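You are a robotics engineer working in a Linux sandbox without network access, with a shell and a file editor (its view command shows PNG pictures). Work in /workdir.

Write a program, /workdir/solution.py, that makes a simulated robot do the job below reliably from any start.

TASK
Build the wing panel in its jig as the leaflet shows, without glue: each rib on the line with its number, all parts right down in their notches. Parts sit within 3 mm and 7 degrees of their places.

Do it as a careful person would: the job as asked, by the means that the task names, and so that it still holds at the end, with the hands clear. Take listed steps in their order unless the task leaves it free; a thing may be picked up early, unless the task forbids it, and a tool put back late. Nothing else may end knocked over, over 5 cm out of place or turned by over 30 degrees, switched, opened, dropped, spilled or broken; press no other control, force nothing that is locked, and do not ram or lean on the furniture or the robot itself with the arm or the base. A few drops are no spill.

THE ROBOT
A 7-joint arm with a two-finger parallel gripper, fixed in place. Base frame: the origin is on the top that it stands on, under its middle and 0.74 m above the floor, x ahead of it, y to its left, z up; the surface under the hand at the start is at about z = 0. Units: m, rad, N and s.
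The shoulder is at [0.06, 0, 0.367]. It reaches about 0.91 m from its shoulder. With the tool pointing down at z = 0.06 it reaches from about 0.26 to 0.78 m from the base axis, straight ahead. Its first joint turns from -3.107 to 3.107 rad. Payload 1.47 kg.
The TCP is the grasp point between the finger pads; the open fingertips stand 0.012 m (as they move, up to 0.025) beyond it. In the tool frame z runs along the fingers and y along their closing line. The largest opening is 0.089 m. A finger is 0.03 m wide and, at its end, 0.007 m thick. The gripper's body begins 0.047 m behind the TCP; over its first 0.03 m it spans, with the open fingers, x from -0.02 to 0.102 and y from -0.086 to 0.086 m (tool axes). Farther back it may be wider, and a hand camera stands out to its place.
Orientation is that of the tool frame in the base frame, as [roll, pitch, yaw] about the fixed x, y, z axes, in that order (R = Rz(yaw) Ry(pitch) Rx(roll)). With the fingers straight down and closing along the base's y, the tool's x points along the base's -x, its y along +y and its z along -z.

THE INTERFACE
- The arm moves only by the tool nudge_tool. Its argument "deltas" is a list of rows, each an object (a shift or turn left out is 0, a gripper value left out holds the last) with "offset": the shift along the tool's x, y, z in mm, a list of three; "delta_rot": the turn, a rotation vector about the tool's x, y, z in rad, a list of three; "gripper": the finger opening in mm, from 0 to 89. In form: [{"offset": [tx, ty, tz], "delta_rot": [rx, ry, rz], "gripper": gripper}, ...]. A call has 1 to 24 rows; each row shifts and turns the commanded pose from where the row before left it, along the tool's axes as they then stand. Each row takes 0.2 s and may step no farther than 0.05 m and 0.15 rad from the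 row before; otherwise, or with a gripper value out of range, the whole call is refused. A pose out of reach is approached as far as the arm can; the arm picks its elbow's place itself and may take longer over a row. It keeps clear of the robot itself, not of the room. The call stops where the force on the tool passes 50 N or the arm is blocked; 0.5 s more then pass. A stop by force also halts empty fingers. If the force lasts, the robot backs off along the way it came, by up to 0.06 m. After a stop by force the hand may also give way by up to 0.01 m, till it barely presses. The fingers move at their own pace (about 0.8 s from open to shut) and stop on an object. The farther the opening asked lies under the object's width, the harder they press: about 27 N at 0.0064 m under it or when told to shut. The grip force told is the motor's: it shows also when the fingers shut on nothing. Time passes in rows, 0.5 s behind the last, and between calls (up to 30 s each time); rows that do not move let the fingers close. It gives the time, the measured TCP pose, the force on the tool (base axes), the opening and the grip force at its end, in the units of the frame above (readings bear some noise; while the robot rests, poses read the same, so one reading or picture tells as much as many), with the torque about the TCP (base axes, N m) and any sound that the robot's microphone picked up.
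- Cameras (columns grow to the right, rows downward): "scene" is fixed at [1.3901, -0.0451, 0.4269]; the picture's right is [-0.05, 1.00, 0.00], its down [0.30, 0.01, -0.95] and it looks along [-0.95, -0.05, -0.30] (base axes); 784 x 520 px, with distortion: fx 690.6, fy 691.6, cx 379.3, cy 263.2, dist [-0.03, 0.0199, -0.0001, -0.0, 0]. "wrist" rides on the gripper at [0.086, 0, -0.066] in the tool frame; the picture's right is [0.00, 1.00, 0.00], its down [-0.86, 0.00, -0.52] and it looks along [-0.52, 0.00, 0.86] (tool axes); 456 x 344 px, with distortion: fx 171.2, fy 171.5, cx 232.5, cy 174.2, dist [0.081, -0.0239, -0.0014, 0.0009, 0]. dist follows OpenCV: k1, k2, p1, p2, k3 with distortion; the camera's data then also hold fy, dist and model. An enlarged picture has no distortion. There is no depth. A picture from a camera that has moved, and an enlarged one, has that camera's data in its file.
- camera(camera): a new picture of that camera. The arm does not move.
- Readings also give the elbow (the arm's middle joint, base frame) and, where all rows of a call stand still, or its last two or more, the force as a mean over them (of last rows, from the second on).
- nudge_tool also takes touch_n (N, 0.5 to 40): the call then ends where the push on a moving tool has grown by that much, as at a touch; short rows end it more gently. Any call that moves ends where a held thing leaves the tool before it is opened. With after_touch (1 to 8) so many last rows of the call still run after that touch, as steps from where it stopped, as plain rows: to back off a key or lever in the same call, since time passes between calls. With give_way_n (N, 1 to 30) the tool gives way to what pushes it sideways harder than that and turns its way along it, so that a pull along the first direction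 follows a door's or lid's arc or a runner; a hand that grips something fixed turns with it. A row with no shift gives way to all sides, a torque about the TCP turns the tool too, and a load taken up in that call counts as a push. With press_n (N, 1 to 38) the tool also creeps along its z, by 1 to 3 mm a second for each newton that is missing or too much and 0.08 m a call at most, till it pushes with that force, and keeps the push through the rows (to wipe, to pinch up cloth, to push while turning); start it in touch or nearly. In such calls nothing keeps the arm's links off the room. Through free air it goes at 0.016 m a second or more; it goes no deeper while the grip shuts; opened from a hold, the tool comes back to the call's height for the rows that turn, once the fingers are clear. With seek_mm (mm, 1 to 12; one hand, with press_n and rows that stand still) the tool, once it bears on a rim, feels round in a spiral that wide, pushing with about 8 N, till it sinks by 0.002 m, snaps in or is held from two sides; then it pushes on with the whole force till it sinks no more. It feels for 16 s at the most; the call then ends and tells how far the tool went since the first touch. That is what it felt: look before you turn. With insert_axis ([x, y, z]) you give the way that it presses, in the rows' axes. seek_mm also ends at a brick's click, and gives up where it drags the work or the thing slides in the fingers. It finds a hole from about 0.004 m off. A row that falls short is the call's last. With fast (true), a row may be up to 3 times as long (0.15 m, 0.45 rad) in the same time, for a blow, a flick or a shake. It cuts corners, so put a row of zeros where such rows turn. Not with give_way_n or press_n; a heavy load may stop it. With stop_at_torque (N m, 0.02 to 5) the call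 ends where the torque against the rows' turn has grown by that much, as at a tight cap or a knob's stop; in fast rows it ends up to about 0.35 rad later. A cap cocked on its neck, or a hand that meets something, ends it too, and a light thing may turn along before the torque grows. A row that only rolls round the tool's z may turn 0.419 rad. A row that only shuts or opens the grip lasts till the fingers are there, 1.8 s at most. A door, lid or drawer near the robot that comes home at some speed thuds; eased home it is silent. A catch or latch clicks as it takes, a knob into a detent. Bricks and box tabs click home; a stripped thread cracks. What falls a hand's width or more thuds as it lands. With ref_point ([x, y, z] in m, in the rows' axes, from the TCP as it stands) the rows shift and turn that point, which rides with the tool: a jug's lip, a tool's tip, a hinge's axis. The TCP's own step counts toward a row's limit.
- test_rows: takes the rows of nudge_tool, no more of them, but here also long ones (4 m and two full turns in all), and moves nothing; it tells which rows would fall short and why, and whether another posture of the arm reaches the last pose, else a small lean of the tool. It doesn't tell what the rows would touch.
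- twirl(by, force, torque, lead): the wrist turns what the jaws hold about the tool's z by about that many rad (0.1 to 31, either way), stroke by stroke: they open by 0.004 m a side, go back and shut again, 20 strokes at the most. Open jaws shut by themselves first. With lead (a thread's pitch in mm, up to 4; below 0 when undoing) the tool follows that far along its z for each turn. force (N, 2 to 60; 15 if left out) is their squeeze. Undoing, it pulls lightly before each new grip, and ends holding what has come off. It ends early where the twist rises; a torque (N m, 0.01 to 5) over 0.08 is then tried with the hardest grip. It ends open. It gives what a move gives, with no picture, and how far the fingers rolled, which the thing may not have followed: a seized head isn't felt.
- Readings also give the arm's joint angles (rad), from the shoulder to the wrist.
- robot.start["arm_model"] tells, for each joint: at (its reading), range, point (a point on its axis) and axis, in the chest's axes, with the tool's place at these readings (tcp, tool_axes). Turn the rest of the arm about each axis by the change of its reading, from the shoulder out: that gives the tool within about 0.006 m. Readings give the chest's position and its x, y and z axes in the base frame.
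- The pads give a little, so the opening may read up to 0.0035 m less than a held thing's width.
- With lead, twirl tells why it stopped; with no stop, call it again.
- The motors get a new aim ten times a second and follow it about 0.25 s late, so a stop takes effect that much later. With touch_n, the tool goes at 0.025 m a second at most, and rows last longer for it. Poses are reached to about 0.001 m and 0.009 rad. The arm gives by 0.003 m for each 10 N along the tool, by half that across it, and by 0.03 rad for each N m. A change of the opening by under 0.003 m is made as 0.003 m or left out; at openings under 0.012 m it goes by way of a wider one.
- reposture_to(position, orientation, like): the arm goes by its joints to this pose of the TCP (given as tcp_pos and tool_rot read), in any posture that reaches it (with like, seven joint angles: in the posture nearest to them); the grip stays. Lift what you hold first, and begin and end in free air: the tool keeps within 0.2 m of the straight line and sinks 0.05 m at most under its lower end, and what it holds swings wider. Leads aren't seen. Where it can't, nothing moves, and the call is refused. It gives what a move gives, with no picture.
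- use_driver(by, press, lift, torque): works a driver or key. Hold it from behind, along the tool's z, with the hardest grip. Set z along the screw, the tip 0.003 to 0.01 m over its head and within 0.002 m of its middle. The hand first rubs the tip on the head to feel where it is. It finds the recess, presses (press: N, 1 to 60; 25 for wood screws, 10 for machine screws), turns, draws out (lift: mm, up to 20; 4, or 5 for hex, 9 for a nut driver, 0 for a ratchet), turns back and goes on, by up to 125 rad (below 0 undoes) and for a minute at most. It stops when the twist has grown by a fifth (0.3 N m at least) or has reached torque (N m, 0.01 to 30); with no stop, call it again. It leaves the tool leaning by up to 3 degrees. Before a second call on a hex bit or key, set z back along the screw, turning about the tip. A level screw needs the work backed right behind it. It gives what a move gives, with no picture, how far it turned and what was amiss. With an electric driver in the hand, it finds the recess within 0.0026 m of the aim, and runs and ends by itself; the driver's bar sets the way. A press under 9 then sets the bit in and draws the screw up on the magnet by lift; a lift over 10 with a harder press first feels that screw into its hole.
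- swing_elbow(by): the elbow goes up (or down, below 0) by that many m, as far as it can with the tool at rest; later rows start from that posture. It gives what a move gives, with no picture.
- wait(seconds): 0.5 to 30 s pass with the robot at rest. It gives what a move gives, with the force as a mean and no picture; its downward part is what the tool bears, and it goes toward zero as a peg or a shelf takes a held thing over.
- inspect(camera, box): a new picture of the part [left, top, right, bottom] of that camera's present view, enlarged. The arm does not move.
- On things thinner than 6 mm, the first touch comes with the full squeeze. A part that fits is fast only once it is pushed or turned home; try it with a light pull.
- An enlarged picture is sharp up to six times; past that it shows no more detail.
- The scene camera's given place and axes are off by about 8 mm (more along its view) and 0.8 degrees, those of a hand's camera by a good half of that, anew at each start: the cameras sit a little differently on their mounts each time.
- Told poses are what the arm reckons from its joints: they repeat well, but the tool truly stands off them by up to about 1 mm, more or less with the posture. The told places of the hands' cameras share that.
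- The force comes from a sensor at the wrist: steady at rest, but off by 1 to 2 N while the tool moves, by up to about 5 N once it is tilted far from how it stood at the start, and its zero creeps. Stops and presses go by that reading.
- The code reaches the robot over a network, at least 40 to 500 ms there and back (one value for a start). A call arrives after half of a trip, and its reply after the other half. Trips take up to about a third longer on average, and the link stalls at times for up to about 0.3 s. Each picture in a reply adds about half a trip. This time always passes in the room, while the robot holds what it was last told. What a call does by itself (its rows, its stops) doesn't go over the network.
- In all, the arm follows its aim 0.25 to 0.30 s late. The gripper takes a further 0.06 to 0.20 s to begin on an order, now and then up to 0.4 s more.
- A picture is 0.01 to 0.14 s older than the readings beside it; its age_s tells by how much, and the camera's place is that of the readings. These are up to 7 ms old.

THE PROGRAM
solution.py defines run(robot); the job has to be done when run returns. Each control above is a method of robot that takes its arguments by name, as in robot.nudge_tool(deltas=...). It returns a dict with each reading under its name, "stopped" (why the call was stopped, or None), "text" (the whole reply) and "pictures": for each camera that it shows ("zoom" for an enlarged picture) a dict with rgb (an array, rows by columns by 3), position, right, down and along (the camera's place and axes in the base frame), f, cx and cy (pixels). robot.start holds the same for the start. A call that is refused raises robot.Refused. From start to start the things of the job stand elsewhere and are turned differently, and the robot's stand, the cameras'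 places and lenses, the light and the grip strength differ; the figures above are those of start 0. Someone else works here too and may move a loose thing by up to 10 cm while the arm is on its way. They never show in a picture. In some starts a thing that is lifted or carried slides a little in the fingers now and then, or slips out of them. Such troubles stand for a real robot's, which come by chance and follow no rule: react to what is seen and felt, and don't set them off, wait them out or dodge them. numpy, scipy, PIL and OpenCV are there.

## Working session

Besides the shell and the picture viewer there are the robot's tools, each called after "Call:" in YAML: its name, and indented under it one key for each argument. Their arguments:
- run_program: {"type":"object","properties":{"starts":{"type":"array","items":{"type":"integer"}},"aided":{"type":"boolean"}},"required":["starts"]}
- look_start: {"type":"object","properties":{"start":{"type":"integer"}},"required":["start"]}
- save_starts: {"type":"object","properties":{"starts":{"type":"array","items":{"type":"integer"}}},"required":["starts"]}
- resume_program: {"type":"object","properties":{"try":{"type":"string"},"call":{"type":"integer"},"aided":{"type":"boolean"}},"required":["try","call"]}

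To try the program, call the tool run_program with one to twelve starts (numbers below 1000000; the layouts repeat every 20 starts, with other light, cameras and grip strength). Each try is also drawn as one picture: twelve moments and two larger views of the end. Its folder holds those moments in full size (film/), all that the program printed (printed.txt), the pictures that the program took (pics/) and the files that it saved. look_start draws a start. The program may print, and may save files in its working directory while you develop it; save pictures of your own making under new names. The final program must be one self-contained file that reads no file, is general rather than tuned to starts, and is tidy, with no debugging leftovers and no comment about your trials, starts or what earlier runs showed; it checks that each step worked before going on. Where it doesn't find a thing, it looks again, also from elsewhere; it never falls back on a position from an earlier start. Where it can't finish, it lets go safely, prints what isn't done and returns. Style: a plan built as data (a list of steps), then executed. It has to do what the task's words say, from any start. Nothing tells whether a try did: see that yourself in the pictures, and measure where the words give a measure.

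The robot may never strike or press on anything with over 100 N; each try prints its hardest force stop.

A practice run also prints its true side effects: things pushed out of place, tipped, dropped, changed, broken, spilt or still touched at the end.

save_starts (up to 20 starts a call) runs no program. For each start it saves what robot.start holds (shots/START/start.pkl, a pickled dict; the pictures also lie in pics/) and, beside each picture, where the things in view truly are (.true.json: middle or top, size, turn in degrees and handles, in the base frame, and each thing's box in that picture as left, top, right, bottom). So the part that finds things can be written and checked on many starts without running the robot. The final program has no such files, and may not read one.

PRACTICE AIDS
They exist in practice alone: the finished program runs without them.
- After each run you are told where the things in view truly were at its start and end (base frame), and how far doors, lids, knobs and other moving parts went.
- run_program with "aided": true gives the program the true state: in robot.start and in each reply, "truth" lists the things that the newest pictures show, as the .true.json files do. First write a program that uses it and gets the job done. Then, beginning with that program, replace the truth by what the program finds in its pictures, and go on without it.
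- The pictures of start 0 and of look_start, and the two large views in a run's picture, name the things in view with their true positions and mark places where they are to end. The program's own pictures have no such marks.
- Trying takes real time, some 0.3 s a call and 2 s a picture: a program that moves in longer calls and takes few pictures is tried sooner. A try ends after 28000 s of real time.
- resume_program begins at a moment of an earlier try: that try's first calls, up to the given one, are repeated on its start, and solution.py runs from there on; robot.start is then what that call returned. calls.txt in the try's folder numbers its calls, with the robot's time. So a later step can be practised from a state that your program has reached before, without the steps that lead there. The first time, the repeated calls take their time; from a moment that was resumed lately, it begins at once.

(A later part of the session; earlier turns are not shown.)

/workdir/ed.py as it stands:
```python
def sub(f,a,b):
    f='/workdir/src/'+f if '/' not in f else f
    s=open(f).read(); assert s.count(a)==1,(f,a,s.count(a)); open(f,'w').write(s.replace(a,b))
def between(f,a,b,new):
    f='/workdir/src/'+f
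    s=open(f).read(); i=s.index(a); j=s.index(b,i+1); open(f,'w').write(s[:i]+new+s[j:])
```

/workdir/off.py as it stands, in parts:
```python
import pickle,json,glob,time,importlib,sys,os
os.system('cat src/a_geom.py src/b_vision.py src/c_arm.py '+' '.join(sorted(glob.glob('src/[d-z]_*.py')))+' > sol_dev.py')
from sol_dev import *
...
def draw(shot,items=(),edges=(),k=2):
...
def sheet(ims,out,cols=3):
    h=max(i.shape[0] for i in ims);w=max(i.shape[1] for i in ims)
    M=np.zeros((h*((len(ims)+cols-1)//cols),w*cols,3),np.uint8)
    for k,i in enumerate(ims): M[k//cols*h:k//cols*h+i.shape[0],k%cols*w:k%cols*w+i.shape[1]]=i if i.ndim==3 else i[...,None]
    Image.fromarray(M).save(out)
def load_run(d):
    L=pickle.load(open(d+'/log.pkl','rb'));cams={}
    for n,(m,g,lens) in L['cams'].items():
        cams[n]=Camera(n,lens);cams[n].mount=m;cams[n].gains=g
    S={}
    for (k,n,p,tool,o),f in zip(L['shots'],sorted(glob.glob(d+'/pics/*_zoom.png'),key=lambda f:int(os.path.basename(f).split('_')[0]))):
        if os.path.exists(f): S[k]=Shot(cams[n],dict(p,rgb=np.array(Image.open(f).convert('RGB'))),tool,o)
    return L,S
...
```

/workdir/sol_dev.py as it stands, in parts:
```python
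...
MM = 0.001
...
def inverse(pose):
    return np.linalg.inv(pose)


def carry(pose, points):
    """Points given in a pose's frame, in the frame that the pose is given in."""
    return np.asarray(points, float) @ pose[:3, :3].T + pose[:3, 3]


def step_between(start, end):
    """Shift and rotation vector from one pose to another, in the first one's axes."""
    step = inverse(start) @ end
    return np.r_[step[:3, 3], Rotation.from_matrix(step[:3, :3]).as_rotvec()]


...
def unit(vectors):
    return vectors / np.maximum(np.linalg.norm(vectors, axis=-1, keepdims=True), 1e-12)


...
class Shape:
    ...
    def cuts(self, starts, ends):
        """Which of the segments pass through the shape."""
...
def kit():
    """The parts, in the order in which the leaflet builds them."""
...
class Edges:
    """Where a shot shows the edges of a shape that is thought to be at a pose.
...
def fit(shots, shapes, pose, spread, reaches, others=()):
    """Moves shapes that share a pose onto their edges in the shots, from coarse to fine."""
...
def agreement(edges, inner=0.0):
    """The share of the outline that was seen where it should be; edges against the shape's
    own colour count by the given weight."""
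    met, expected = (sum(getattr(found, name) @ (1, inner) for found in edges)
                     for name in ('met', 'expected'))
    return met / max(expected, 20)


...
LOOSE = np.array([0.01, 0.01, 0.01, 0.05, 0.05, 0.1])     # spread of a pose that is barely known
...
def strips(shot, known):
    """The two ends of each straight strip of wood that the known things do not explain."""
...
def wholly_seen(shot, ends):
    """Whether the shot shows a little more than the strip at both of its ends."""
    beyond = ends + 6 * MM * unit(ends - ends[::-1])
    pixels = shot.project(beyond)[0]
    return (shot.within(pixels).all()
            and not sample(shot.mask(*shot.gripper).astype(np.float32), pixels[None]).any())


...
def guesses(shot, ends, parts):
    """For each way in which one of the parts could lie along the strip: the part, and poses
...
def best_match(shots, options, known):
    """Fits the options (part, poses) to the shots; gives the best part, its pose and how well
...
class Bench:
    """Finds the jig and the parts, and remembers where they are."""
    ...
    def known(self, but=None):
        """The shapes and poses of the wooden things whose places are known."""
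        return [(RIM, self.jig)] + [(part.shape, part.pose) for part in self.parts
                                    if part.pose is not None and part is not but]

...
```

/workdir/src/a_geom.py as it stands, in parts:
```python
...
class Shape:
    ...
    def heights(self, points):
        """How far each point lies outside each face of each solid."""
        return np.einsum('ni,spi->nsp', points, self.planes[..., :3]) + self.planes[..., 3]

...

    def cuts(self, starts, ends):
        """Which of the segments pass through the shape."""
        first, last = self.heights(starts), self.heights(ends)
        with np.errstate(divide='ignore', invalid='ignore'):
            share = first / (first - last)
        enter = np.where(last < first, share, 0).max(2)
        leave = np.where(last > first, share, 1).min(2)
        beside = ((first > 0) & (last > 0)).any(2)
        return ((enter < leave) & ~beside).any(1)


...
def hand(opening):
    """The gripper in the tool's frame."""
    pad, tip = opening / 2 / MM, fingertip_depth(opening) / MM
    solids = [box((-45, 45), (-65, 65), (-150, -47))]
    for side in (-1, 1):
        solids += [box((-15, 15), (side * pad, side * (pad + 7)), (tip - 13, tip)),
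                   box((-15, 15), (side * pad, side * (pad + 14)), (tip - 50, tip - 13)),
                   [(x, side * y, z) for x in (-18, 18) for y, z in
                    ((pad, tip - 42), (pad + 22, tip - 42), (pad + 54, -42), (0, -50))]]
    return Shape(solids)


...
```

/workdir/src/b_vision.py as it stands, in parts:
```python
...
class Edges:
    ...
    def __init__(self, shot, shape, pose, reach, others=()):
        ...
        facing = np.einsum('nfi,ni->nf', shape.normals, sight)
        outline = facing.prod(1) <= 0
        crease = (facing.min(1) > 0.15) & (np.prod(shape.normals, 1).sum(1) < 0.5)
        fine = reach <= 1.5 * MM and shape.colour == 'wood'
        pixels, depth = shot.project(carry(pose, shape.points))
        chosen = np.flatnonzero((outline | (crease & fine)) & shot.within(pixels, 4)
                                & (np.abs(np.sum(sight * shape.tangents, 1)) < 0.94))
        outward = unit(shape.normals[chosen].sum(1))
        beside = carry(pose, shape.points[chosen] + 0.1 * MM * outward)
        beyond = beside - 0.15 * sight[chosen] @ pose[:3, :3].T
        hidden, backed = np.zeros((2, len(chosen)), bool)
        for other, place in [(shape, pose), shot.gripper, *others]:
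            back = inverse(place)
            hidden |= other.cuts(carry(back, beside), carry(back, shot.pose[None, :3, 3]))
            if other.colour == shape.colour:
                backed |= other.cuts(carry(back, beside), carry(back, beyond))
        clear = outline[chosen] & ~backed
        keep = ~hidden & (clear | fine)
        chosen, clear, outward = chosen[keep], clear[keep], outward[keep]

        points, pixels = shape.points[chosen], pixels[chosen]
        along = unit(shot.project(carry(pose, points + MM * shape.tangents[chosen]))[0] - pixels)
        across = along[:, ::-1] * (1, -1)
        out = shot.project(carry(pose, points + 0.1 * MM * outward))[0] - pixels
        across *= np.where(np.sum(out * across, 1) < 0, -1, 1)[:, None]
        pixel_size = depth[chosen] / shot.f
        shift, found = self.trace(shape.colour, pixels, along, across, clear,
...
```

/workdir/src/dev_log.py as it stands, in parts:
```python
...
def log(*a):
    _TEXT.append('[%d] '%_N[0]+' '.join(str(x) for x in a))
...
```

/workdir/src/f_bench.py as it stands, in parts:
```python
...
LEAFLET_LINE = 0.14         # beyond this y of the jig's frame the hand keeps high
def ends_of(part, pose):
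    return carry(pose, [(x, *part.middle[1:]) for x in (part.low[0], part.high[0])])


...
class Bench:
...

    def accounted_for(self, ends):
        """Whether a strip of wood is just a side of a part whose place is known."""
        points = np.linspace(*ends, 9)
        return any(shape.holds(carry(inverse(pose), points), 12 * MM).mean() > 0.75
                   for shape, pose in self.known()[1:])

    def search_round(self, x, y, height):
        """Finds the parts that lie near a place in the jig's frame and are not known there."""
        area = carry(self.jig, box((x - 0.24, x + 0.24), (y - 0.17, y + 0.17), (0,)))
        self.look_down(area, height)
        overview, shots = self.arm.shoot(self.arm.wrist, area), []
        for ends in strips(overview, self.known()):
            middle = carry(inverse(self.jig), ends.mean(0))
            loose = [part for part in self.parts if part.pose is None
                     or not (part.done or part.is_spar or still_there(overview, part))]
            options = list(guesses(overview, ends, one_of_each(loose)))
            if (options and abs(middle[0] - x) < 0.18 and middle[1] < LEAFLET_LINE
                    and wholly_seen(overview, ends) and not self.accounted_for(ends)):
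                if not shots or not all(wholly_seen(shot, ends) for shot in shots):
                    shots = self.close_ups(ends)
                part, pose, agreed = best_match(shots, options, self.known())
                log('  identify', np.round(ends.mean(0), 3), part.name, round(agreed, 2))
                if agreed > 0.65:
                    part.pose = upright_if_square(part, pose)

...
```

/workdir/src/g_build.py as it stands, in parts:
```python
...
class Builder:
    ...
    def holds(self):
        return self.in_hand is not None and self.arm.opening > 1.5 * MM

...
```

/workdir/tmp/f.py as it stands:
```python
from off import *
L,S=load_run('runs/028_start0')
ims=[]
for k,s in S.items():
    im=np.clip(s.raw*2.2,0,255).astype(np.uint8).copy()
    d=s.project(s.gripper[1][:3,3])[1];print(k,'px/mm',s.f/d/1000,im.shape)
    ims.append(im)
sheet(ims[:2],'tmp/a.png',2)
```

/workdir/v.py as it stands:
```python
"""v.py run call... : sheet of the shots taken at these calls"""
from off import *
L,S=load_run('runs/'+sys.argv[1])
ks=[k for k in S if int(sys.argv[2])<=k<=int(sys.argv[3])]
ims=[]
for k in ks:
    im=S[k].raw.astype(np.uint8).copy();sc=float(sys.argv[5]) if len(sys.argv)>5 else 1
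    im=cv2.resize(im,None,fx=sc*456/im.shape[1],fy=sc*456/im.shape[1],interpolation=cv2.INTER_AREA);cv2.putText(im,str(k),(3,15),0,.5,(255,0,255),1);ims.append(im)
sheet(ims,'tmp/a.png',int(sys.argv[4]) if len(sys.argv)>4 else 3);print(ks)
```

View /workdir/tmp/a.png

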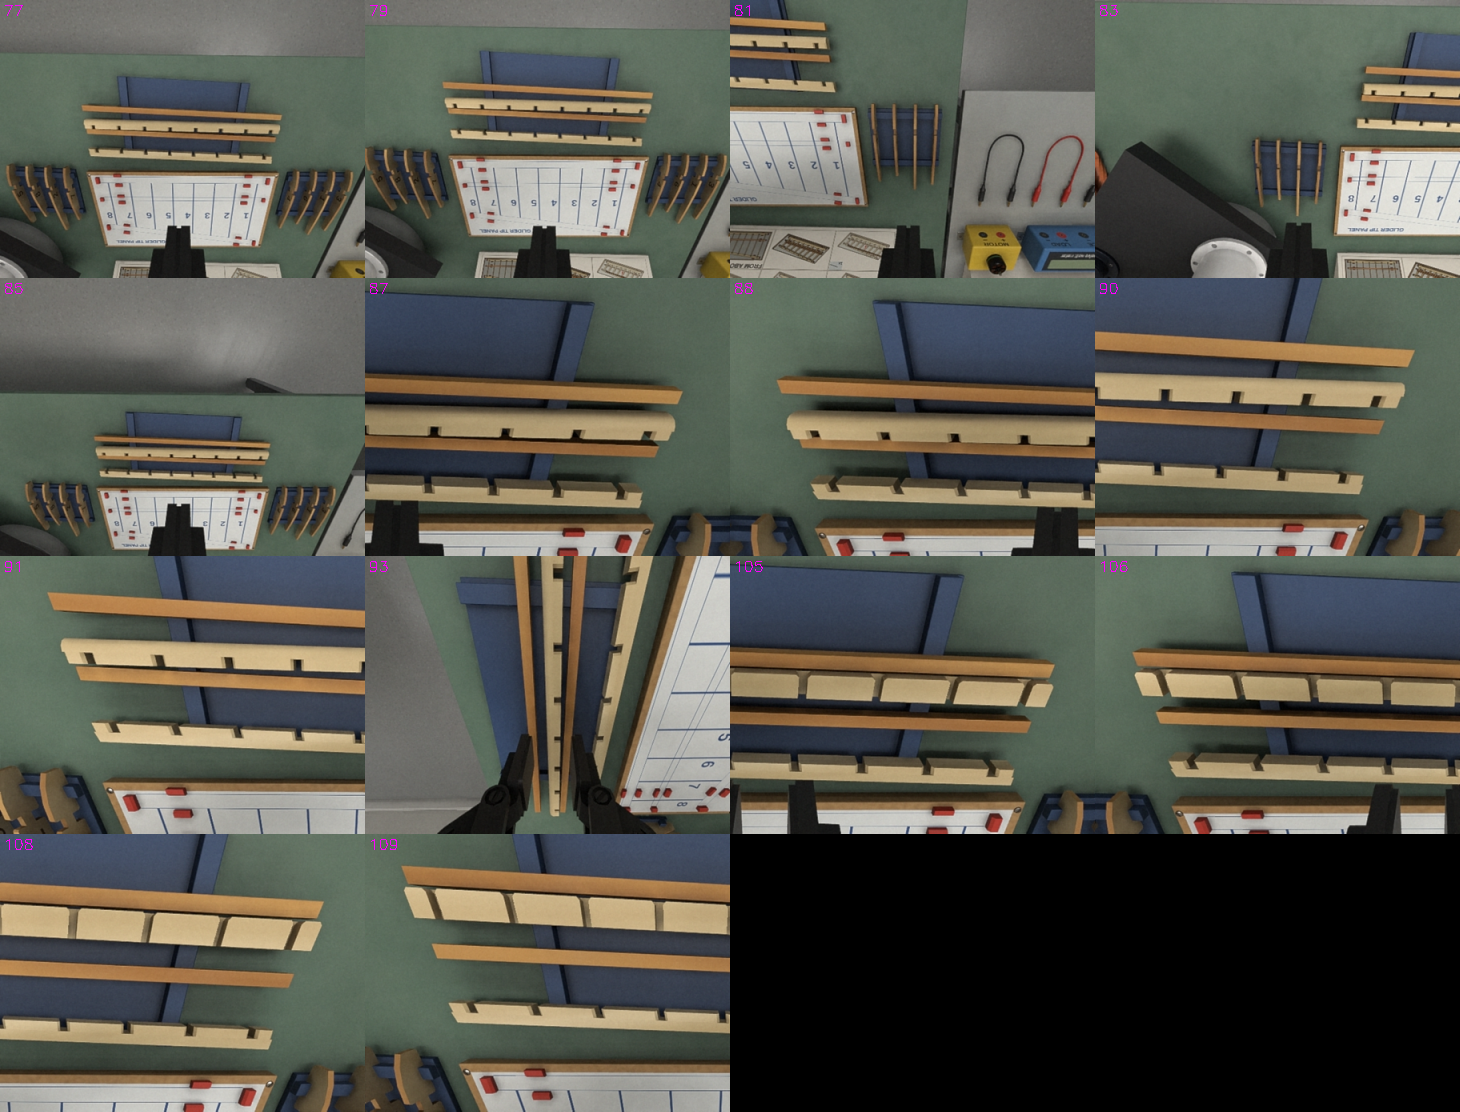

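```bash
cd /workdir && cp tmp/f.py t20.py && python3 t20.py
```

```text
5 px/mm 5.7738484551057905 (521, 784, 3)
8 px/mm 5.7738484551057905 (521, 784, 3)
10 px/mm 5.773360038768403 (521, 784, 3)
```

View /workdir/tmp/a.png

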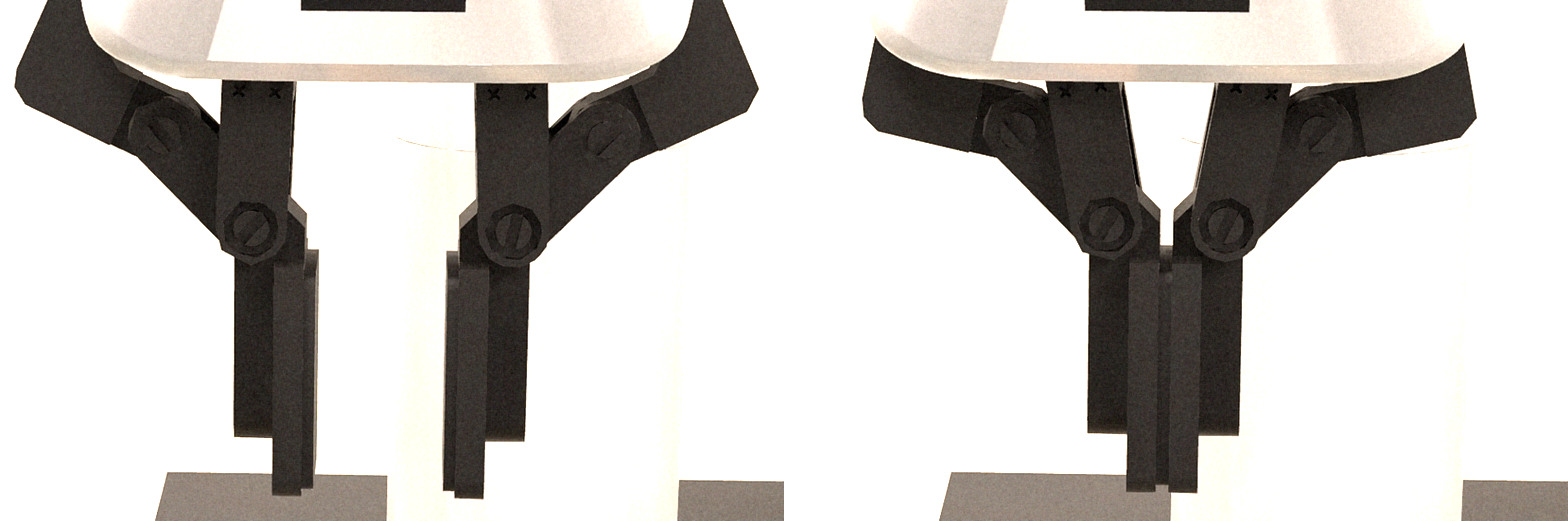

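```bash
cd /workdir && python3 - <<'EOF'
from ed import *
sub('a_geom.py',"(tip - 13, tip)),","(tip - 8, tip)),")
sub('a_geom.py',"(tip - 50, tip - 13)),","(tip - 50, tip - 8)),")
EOF
python3 v.py 027_start8 104 110 3 1.1
```

```text
[104, 106, 107, 109, 110]
```

View /workdir/tmp/a.png

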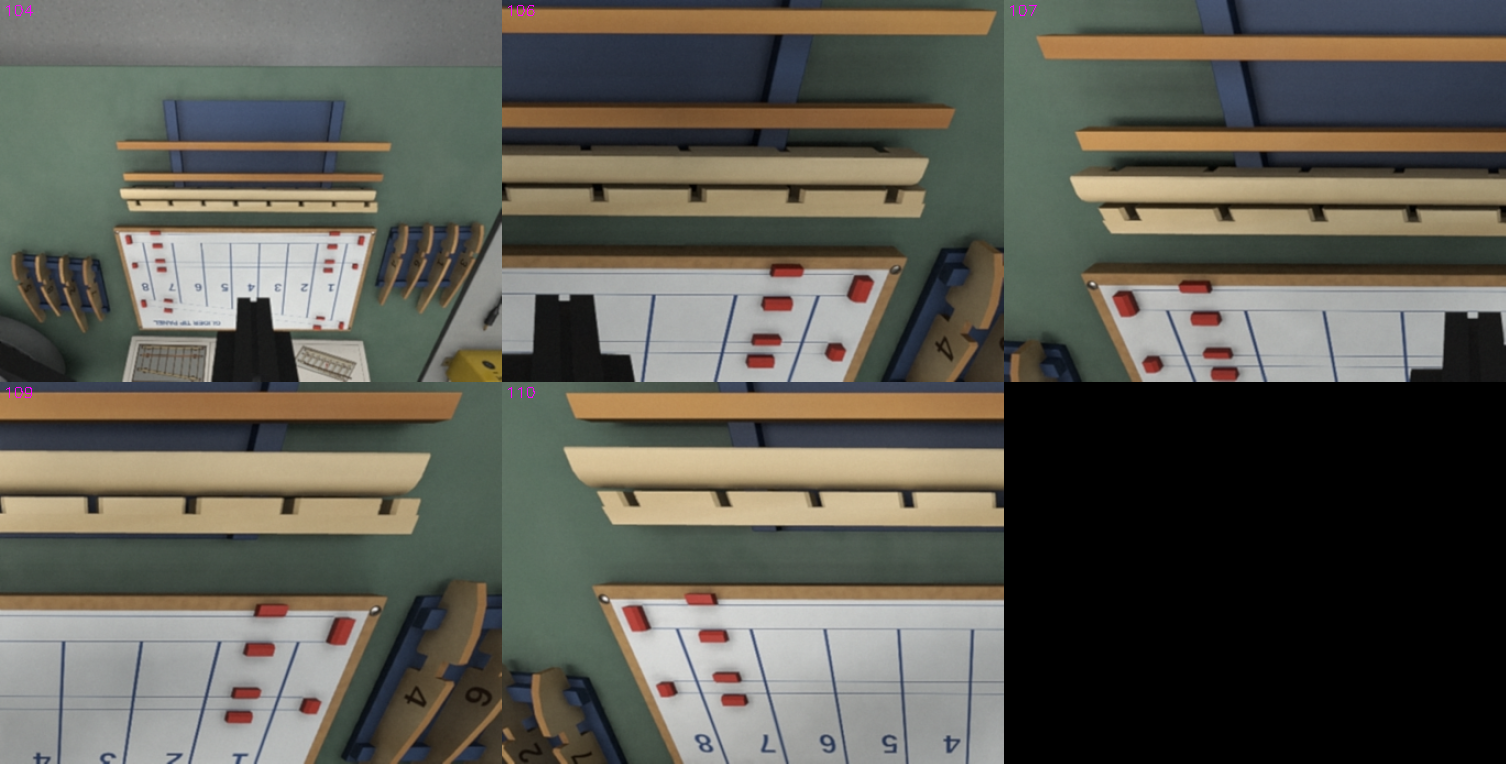

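```bash
cd /workdir && cat > t21.py <<'EOF'
from off import *
np.set_printoptions(suppress=True,linewidth=200)
def case(run,over,close,lost,out):
    L,S=load_run('runs/'+run)
    parts=kit();b=Bench(None,parts);b.jig=L['jig']
    for p in parts: p.pose=L['first'][p.name] if p.name!=lost else None
    J=inverse(b.jig)
    ov=S[over];shots=[S[k] for k in close]
    for ends in strips(ov,b.known()): print('strip',np.round(carry(J,ends)/MM).tolist())
    for p in parts:
        if p.pose is not None and not p.is_rib:
            o=b.known(but=p)
            before=[Edges(s,p.shape,p.pose,MM,o) for s in shots]
            for reaches in ((5,3,1.5,1,1),(8,5,3,1.5,1,1)):
                pose,after=fit(shots,[p.shape],p.pose,LOOSE,reaches,o)
                print(p.name,np.round([agreement(before),agreement(before,1),agreement(after),agreement(after,1)],2),np.round(step_between(p.pose,pose)/MM,1))
    sheet([draw(s,b.known()[1:],k=1) for s in shots],out,2)
case('027_start8',104,(106,107,109,110),'leading edge','tmp/a.png')
case('027_start6',77,(87,88,90,91),'leading edge','tmp/b.png')
case('027_start6',111 if 0 else 77,(105,106,108,109),'leading edge','tmp/c.png')
EOF
python3 t21.py
```

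```text
strip [[-186.0, 209.0, 5.0], [-106.0, 175.0, 5.0]]
strip [[75.0, 170.0, 5.0], [188.0, 170.0, 5.0]]
strip [[82.0, 193.0, 5.0], [188.0, 191.0, 5.0]]
strip [[-169.0, -108.0, 5.0], [161.0, -111.0, 5.0]]
strip [[280.0, 105.0, 5.0], [270.0, -18.0, 5.0]]
strip [[282.0, 137.0, 5.0], [270.0, -18.0, 5.0]]
lower spar [0.81 0.86 0.81 0.86] [ 0.2  0.   0.   8.  -0.2  2.3]
lower spar [0.81 0.86 0.81 0.86] [ 0.2  0.   0.   8.  -0.2  2.3]
trailing edge [0.17 0.37 0.42 0.55] [-0.1  0.9  0.1 40.4  0.1 -0.8]
trailing edge [0.17 0.37 0.42 0.55] [-0.1  0.9  0.1 40.4  0.1 -0.8]
top spar [0.55 0.55 0.98 0.98] [ 0.2  0.9 -0.2 81.1  0.4  0.4]
top spar [0.55 0.55 0.98 0.98] [ 0.1  0.9 -0.2 80.8  0.1  0.3]
strip [[-165.0, -140.0, 6.0], [167.0, -150.0, 6.0]]
lower spar [0.72 0.72 0.72 0.73] [-0.2  0.4 -0.3 34.3 -3.1 -0.6]
lower spar [0.72 0.72 0.72 0.73] [-0.2  0.4 -0.3 34.2 -3.1 -0.6]
trailing edge [0.86 0.89 0.91 0.93] [ 0.4 -0.1  0.   1.8 -0.2  0.1]
trailing edge [0.86 0.89 0.91 0.93] [ 0.4 -0.1  0.   1.8 -0.2  0.1]
top spar [0.77 0.81 0.99 1.  ] [  0.   -0.4   0.  -42.6  -0.9  -0.2]
top spar [0.77 0.81 0.99 1.  ] [  0.   -0.4   0.  -42.6  -0.9  -0.2]
strip [[-165.0, -140.0, 6.0], [167.0, -150.0, 6.0]]
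lower spar [0.87 0.89 0.99 0.99] [-0.9  0.4 -0.  22.7 -0.3  1.6]
lower spar [0.87 0.89 0.99 0.99] [-0.9  0.4 -0.  22.7 -0.3  1.6]
trailing edge [0.75 0.82 0.91 0.94] [-0.3  0.4  0.2  1.6  0.3  2.4]
trailing edge [0.75 0.82 0.91 0.94] [-0.3  0.4  0.2  1.5  0.3  2.4]
top spar [0.53 0.61 0.55 0.63] [ -0.6  -0.4   0.1 -12.3  -0.1  -0.2]
top spar [0.53 0.61 0.55 0.63] [ -0.6  -0.4   0.1 -12.3  -0.1  -0.2]
```

```bash
cd /workdir && cat > t21.py <<'EOF'
from off import *
np.set_printoptions(suppress=True,linewidth=200)
def case(run,over,close,lost,out):
    L,S=load_run('runs/'+run)
    parts=kit();b=Bench(None,parts);b.jig=L['jig']
    for p in parts: p.pose=L['first'][p.name] if p.name!=lost else None
    J=inverse(b.jig)
    ov=S[over];shots=[S[k] for k in close]
    P=[p for p in parts if p.name==lost]
    for ends in strips(ov,b.known()):
        options=list(guesses(ov,ends,P))
        if not options: continue
        part,pose,agreed=best_match(shots,options,b.known())
        print(part.name,agreed,np.round(carry(J@pose,part.middle)/MM,1))
        part.pose=pose
        for _ in range(2):
          for p in [q for q in parts if q is not part and not q.is_rib]+[part]:
            o=b.known(but=p)
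            pose,after=fit(shots,[p.shape],p.pose,LOOSE,(5,3,1.5,1,1),o)
            print('   ',p.name,np.round([agreement(after),agreement(after,1)],2),np.round(step_between(p.pose,pose)/MM,1))
            p.pose=pose
    sheet([draw(s,b.known()[1:],k=2) for s in shots],out,2)
case('027_start8',104,(106,107,109,110),'leading edge','tmp/a.png')
case('027_start6',77,(87,88,90,91),'leading edge','tmp/b.png')
case('027_start6',111 if 0 else 77,(105,106,108,109),'leading edge','tmp/c.png')
EOF
python3 t21.py
```

```text
       | leading edge 25714 [0.65 0.73] [-0.   -1.    0.01] 135 | leading edge 24802 [0.6 0.6] [ 0.   -0.03  1.  ] -45 | leading edge 25445 [0.8  0.59] [0.   1.   0.01] -45
leading edge 0.6488222698072805 [  -4.2 -108.7    6.8]
    lower spar [0.81 0.86] [ 0.2  0.   0.   8.  -0.2  2.3]
    trailing edge [0.55 0.67] [-0.1  0.9  0.1 39.1 -0.  -0.9]
    top spar [0.98 0.98] [ 0.2  0.9 -0.2 81.1  0.4  0.4]
    leading edge [0.65 0.73] [ 0.   0.   0.   2.  -0.   0.1]
    lower spar [0.81 0.86] [ 0.   0.  -0.   2.4  0.   0. ]
    trailing edge [0.56 0.67] [ 0.  0.  0.  8. -0. -0.]
    top spar [0.99 0.99] [ 0.   0.1  0.1 23.4  0.1 -0.1]
    leading edge [0.64 0.72] [-0.  -0.  -0.   0.2  0.  -0. ]
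       | leading edge 23940 [0.83 0.87] [-0. -0.  1.] 134 | leading edge 23635 [0.78 0.78] [ 0.   -1.   -0.03] -46 | leading edge 23657 [0.77 0.61] [0.   1.   0.06] -46
leading edge 0.8269662921348314 [   0.8 -145.3    7.1]
    lower spar [0.92 0.91] [-0.   0.4 -0.3 39.6 -1.9 -0.6]
    trailing edge [0.91 0.93] [ 0.4 -0.1  0.   1.8 -0.2  0.1]
    top spar [0.99 1.  ] [  0.   -0.4   0.  -42.6  -0.9  -0.2]
    leading edge [0.82 0.86] [ 0.  -0.   0.  -0.8 -0.  -0. ]
    lower spar [0.94 0.92] [-0.   0.   0.  11.  -0.   0.1]
    trailing edge [0.91 0.93] [ 0.   0.   0.   0.3  0.  -0. ]
    top spar [0.99 0.99] [-0.  -0.  -0.  -9.7 -0.1 -0. ]
    leading edge [0.81 0.86] [-0.  -0.  -0.  -0.1 -0.1 -0. ]
       | leading edge 15568 [0.46 0.43] [-0.05 -1.    0.01] -47 | leading edge 13809 [0.49 0.36] [-0.    0.91 -0.41] -47 | leading edge 13776 [0.32 0.35] [ 0.    0.33 -0.94] 133
leading edge 0.46017699115044247 [  12.3 -153.9   32.6]
    lower spar [1. 1.] [-1.2  0.5 -0.2 24.5 -0.8  1.7]
    trailing edge [0.91 0.94] [-0.3  0.4  0.2  1.6  0.3  2.4]
    top spar [0.71 0.77] [-0.5 -0.3  0.1 -1.1  0.7  0.1]
    leading edge [0.46 0.44] [ 1.   1.  -0.   4.   0.6  1.8]
    lower spar [1. 1.] [ 0.1  0.   0.   7.5  0.4 -0. ]
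    trailing edge [0.91 0.94] [0.  0.  0.  0.2 0.  0. ]
    top spar [0.69 0.75] [ 0.  -0.  -0.  -1.8  0.1  0.1]
    leading edge [0.44 0.43] [ 9.9  4.9 -0.   2.  -0.5 43.9]
```

View /workdir/tmp/a.png

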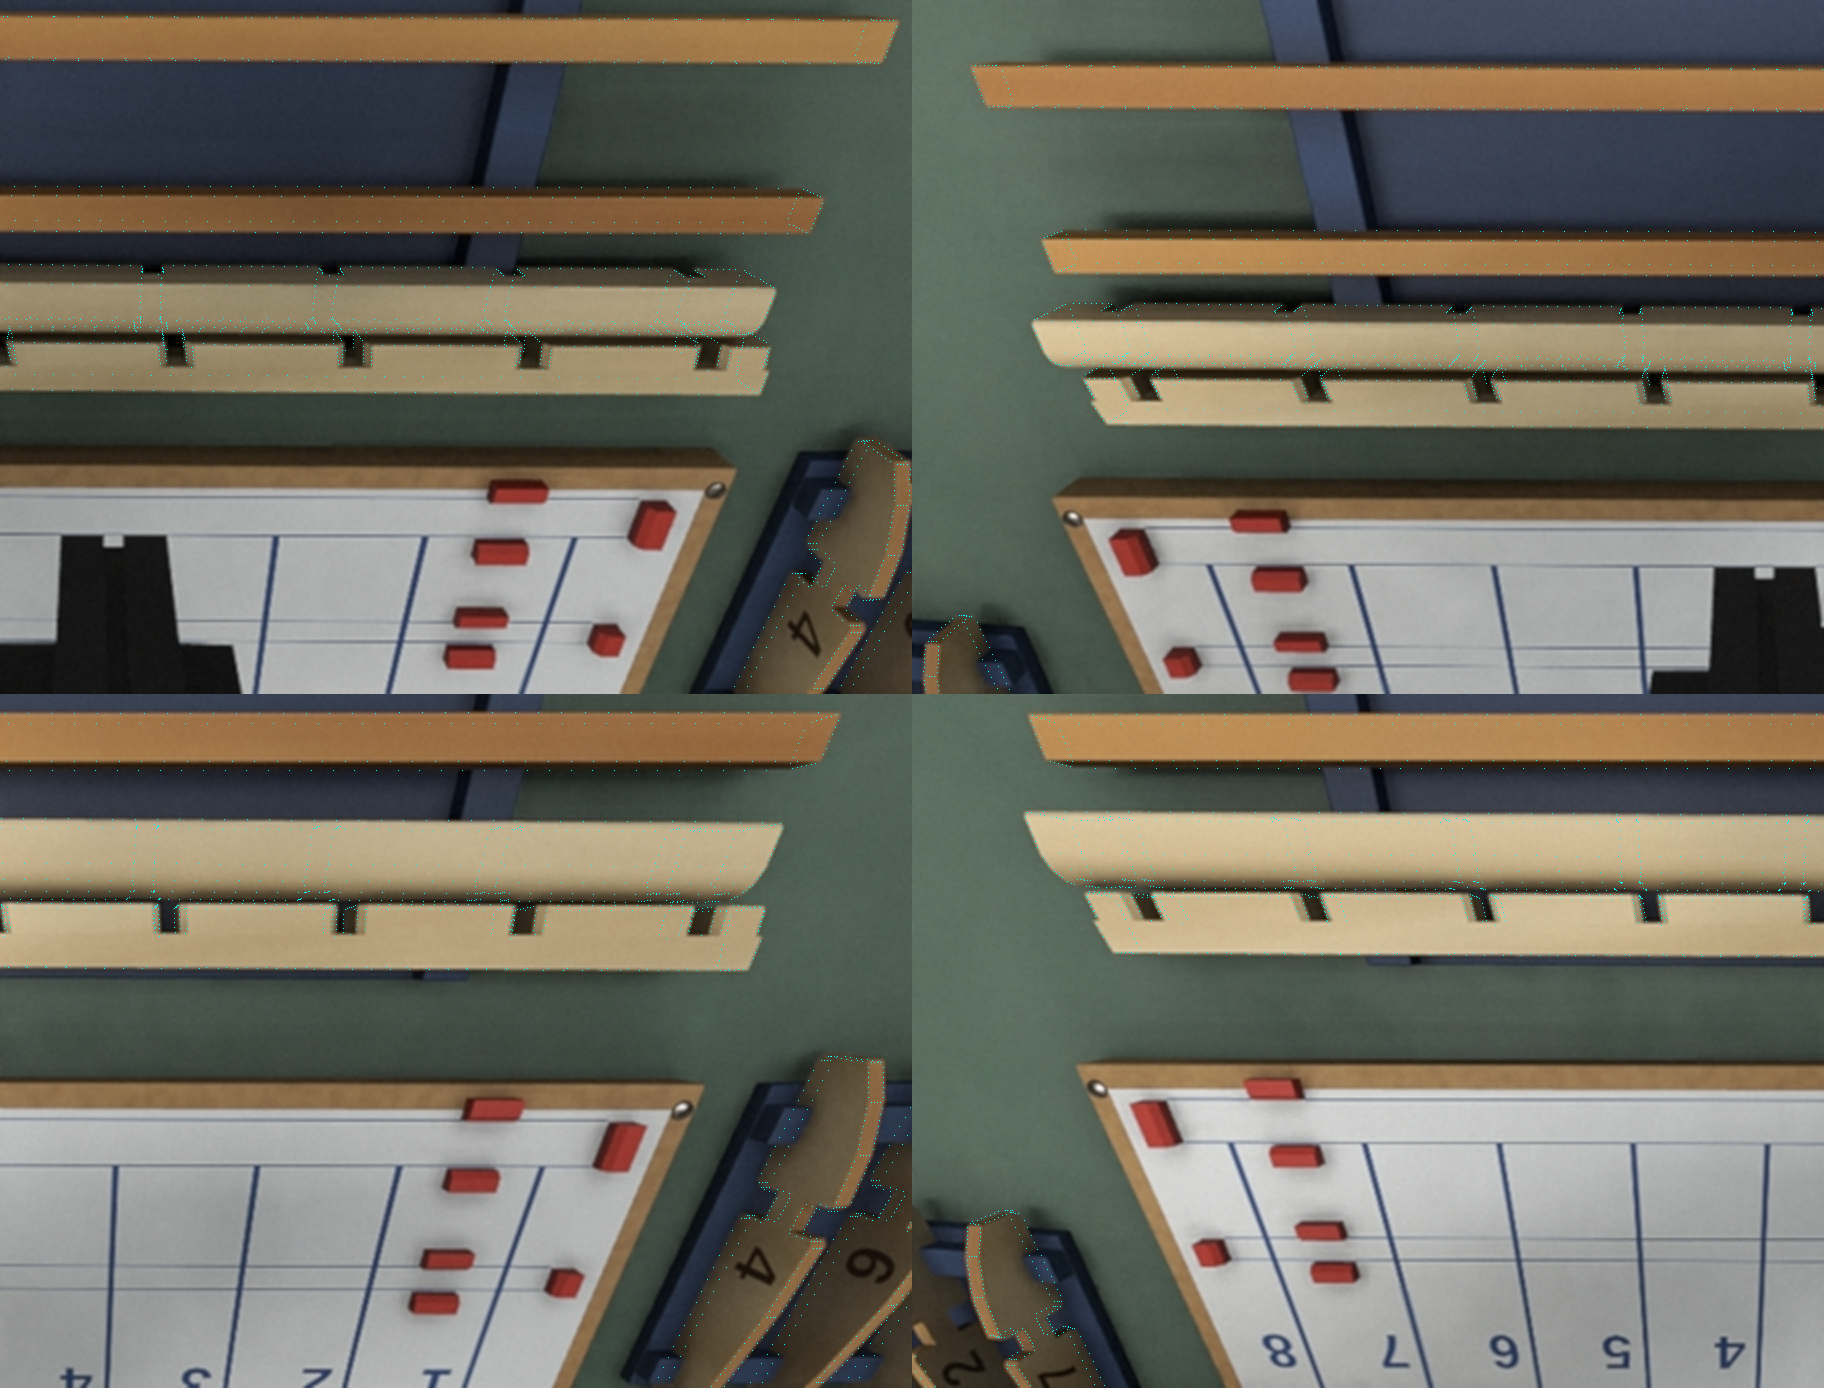

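```bash
cd /workdir && python3 - <<'EOF'
from ed import *
sub('b_vision.py',"""        hidden, backed = np.zeros((2, len(chosen)), bool)
""","""        hidden, backed = np.zeros((2, len(chosen)), bool)
        ray = (beside - shot.pose[:3, 3])
        aside = beside + 2.5 * MM * unit(np.cross(ray, np.cross(outward @ pose[:3, :3].T, ray)))
""")
sub('b_vision.py',"""                backed |= other.cuts(carry(back, beside), carry(back, beyond))
""","""                backed |= other.cuts(carry(back, beside), carry(back, beyond))
                if place is not pose:
                    backed |= other.cuts(carry(back, aside - 0.3 * ray), carry(back, aside + 0.3 * ray))
""")
EOF
sed -i "s/111 if 0 else 77/111/" t21.py; python3 t21.py
```

```text
       | leading edge 25710 [0.95 0.85] [-0.   -1.    0.03] 135 | leading edge 24901 [0.72 0.71] [-0.01 -1.    0.02] -45 | leading edge 24792 [0.69 0.62] [ 0.   -0.03  1.  ] -45
leading edge 0.948051948051948 [  -4.2 -108.5    6.8]
    lower spar [0.81 0.86] [ 0.2  0.   0.   8.  -0.2  2.3]
    trailing edge [0.8  0.86] [-0.1  0.9  0.2 37.8 -0.1 -0.9]
    top spar [0.98 0.98] [ 0.2  0.9 -0.2 81.1  0.4  0.4]
    leading edge [0.94 0.91] [-0.   0.2  0.1 21.   0.2 -0.3]
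    lower spar [0.81 0.86] [ 0.   0.  -0.   2.4  0.   0. ]
    trailing edge [0.8  0.86] [0.  0.1 0.  7.3 0.  0. ]
    top spar [0.99 0.99] [ 0.   0.1  0.1 23.4  0.1 -0.1]
    leading edge [0.94 0.91] [ 0.   0.   0.   2.6 -0.   0.2]
       | leading edge 23941 [0.88 0.9 ] [-0. -0.  1.] 134 | leading edge 23650 [0.8  0.82] [ 0.   -1.   -0.06] -46 | leading edge 22555 [0.67 0.73] [ 0.   -0.01 -1.  ] -46
leading edge 0.8802992518703242 [   0.8 -145.3    7.1]
    lower spar [1.   0.95] [-0.1  0.4 -0.2 41.1 -2.5 -0.8]
    trailing edge [0.91 0.93] [ 0.4 -0.1  0.   1.8 -0.2  0.1]
    top spar [0.99 1.  ] [  0.   -0.4   0.  -42.6  -0.9  -0.2]
    leading edge [0.88 0.9 ] [ 0. -0. -0. -1.  0.  0.]
    lower spar [1.   0.96] [ 0.   0.1  0.  10.7  0.4  0.2]
    trailing edge [0.91 0.93] [ 0.   0.   0.   0.3  0.  -0. ]
    top spar [0.99 0.99] [-0.  -0.  -0.  -9.7 -0.1 -0. ]
    leading edge [0.88 0.9 ] [-0.  -0.   0.  -0.  -0.1 -0. ]
       | leading edge 28994 [0.93 0.94] [-0.    1.   -0.01] 133 | leading edge 29286 [0.89 0.88] [0.   1.   0.02] -47 | leading edge 28843 [0.87 0.87] [ 0.   -1.   -0.01] -47
leading edge 0.9348534201954397 [  -0.4 -153.9    6.9]
    lower spar [0.99 0.99] [-0.9  0.4 -0.  22.7 -0.3  1.6]
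    trailing edge [0.91 0.94] [-0.3  0.4  0.2  1.6  0.3  2.4]
    top spar [0.99 0.97] [-0.5 -0.1  0.  30.   0.3 -0. ]
    leading edge [0.94 0.94] [ 0.   0.  -0.   1.3  0.   0. ]
    lower spar [0.99 1.  ] [-0.   0.   0.   4.8 -0.  -0. ]
    trailing edge [0.91 0.94] [0.  0.  0.  0.2 0.  0. ]
    top spar [0.99 0.97] [0.1 0.  0.  7.8 0.4 0.1]
    leading edge [0.94 0.94] [-0.   0.  -0.   0.2  0.  -0. ]
```

```bash
cd /workdir && python3 - <<'EOF'
from ed import *
between('b_vision.py',"        beside = carry(pose, shape.points[chosen] + 0.1 * MM * outward)","        clear = outline[chosen] & ~backed",
'''        beside = carry(pose, shape.points[chosen] + 0.1 * MM * outward)
        ray = unit(beside - shot.pose[:3, 3])
        aside = beside + 2.5 * MM * unit(np.cross(ray, np.cross(outward @ pose[:3, :3].T, ray)))
        hidden, backed = np.zeros((2, len(chosen)), bool)
        for other, place in [(shape, pose), shot.gripper, *others]:
            hidden |= other.cuts(place, beside, shot.pose[None, :3, 3])
            if other.colour == shape.colour:
                backed |= other.cuts(place, beside, beside + 0.15 * ray)
                if place is not pose:       # a close neighbour shades the edge
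                    backed |= other.cuts(place, aside - 0.05 * ray, aside + 0.05 * ray)
''')
sub('a_geom.py','''    def cuts(self, starts, ends):
        """Which of the segments pass through the shape."""
        first, last = self.heights(starts), self.heights(ends)
''','''    def cuts(self, pose, starts, ends):
        """Which of the segments pass through the shape at that pose."""
        first, last = (self.heights(carry(inverse(pose), points)) for points in (starts, ends))
''')
between('f_bench.py',"    def accounted_for(self, ends):","    def search_round(",
'''    def is_vacant(self, part, pose):
        """Whether no other part is known to lie there."""
        points = np.linspace(*ends_of(part, pose), 9)
        return all(shape.holds(carry(inverse(place), points), MM).mean() < 0.5
                   for shape, place in self.known(but=part))

    def follow_neighbours(self, ends, shots):
        """Corrects the poses of loose parts beside a strip, which may have knocked them."""
        line = np.linspace(*ends, 9)
        for part in self.parts:
            if part.done or part.pose is None:
                continue
            if part.shape.holds(carry(inverse(part.pose), line), 0.02).any():
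                (_, before), (pose, after) = (
                    fit(shots, [part.shape], part.pose, LOOSE, reaches, self.known(but=part))
                    for reaches in ((), (8, 5, 3, 1.5, 1)))
                log('  neighbour', part.name, round(agreement(before, inner=1), 2), round(agreement(after, inner=1), 2), np.round(step_between(part.pose, pose) / MM, 1))
                if agreement(after, inner=1) > agreement(before, inner=1) + 0.1:
                    part.pose = pose

''')
sub('f_bench.py',"""            if (options and abs(middle[0] - x) < 0.18 and middle[1] < LEAFLET_LINE
                    and wholly_seen(overview, ends) and not self.accounted_for(ends)):
""","""            if (options and abs(middle[0] - x) < 0.18 and middle[1] < LEAFLET_LINE
                    and wholly_seen(overview, ends)):
""")
sub('f_bench.py',"""                part, pose, agreed = best_match(shots, options, self.known())
""","""                self.follow_neighbours(ends, shots)
                part, pose, agreed = best_match(shots, options, self.known())
""")
sub('f_bench.py',"                if agreed > 0.65:\n","                if agreed > 0.65 and self.is_vacant(part, pose):\n")
EOF
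grep -n "HOVER\|CARRYING_HEIGHT\|can_work_at" src/g_build.py
```

```text
6:HOVER = 0.04                # over a part or its seat
7:CARRYING_HEIGHT = 0.09      # of the TCP
33:        self.hover = leaned_into_reach(frame(upward * HOVER) @ self.tool)
96:    def can_work_at(self, part, tool, width):
98:        if not (in_reach(tool) and in_reach(raised(tool, HOVER))) or any(
120:            if self.can_work_at(part, grasp.tool, grasp.width):
122:                if self.can_work_at(part, seat @ inverse(held), grasp.width):
134:        usable = twist(axes, way) < 2.9 and self.can_work_at(part, grasp.tool, grasp.width)
145:            if self.can_work_at(part, grasp.tool, grasp.width):
165:                if grasp.depth > 2 * MM and self.can_work_at(part, grasp.tool, grasp.width):
173:        arm.travel(grasp.hover, CARRYING_HEIGHT, opening=grasp.width + SPARE)
216:            open_space = (*carry(self.bench.jig, (0, -0.1, 0))[:2], CARRYING_HEIGHT)
218:                arm.travel(pointing_down(open_space, heading_of(turned)), CARRYING_HEIGHT)
219:        arm.travel(tool, CARRYING_HEIGHT)
226:        self.arm.go(raised(put, HOVER))
234:        arm.go(arm.lifted_to(arm.aim[2, 3] + HOVER))
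237:        self.carry_to(raised(pose @ inverse(self.held), HOVER))
265:            self.carry_to(raised(seat @ inverse(self.held), HOVER))
291:        self.carry_to(raised(level @ inverse(self.held), HOVER))
311:        arm.go(pointing_down(TIPPING_PLACE, 0), raised(put, HOVER), raised(put, 0.015))
```

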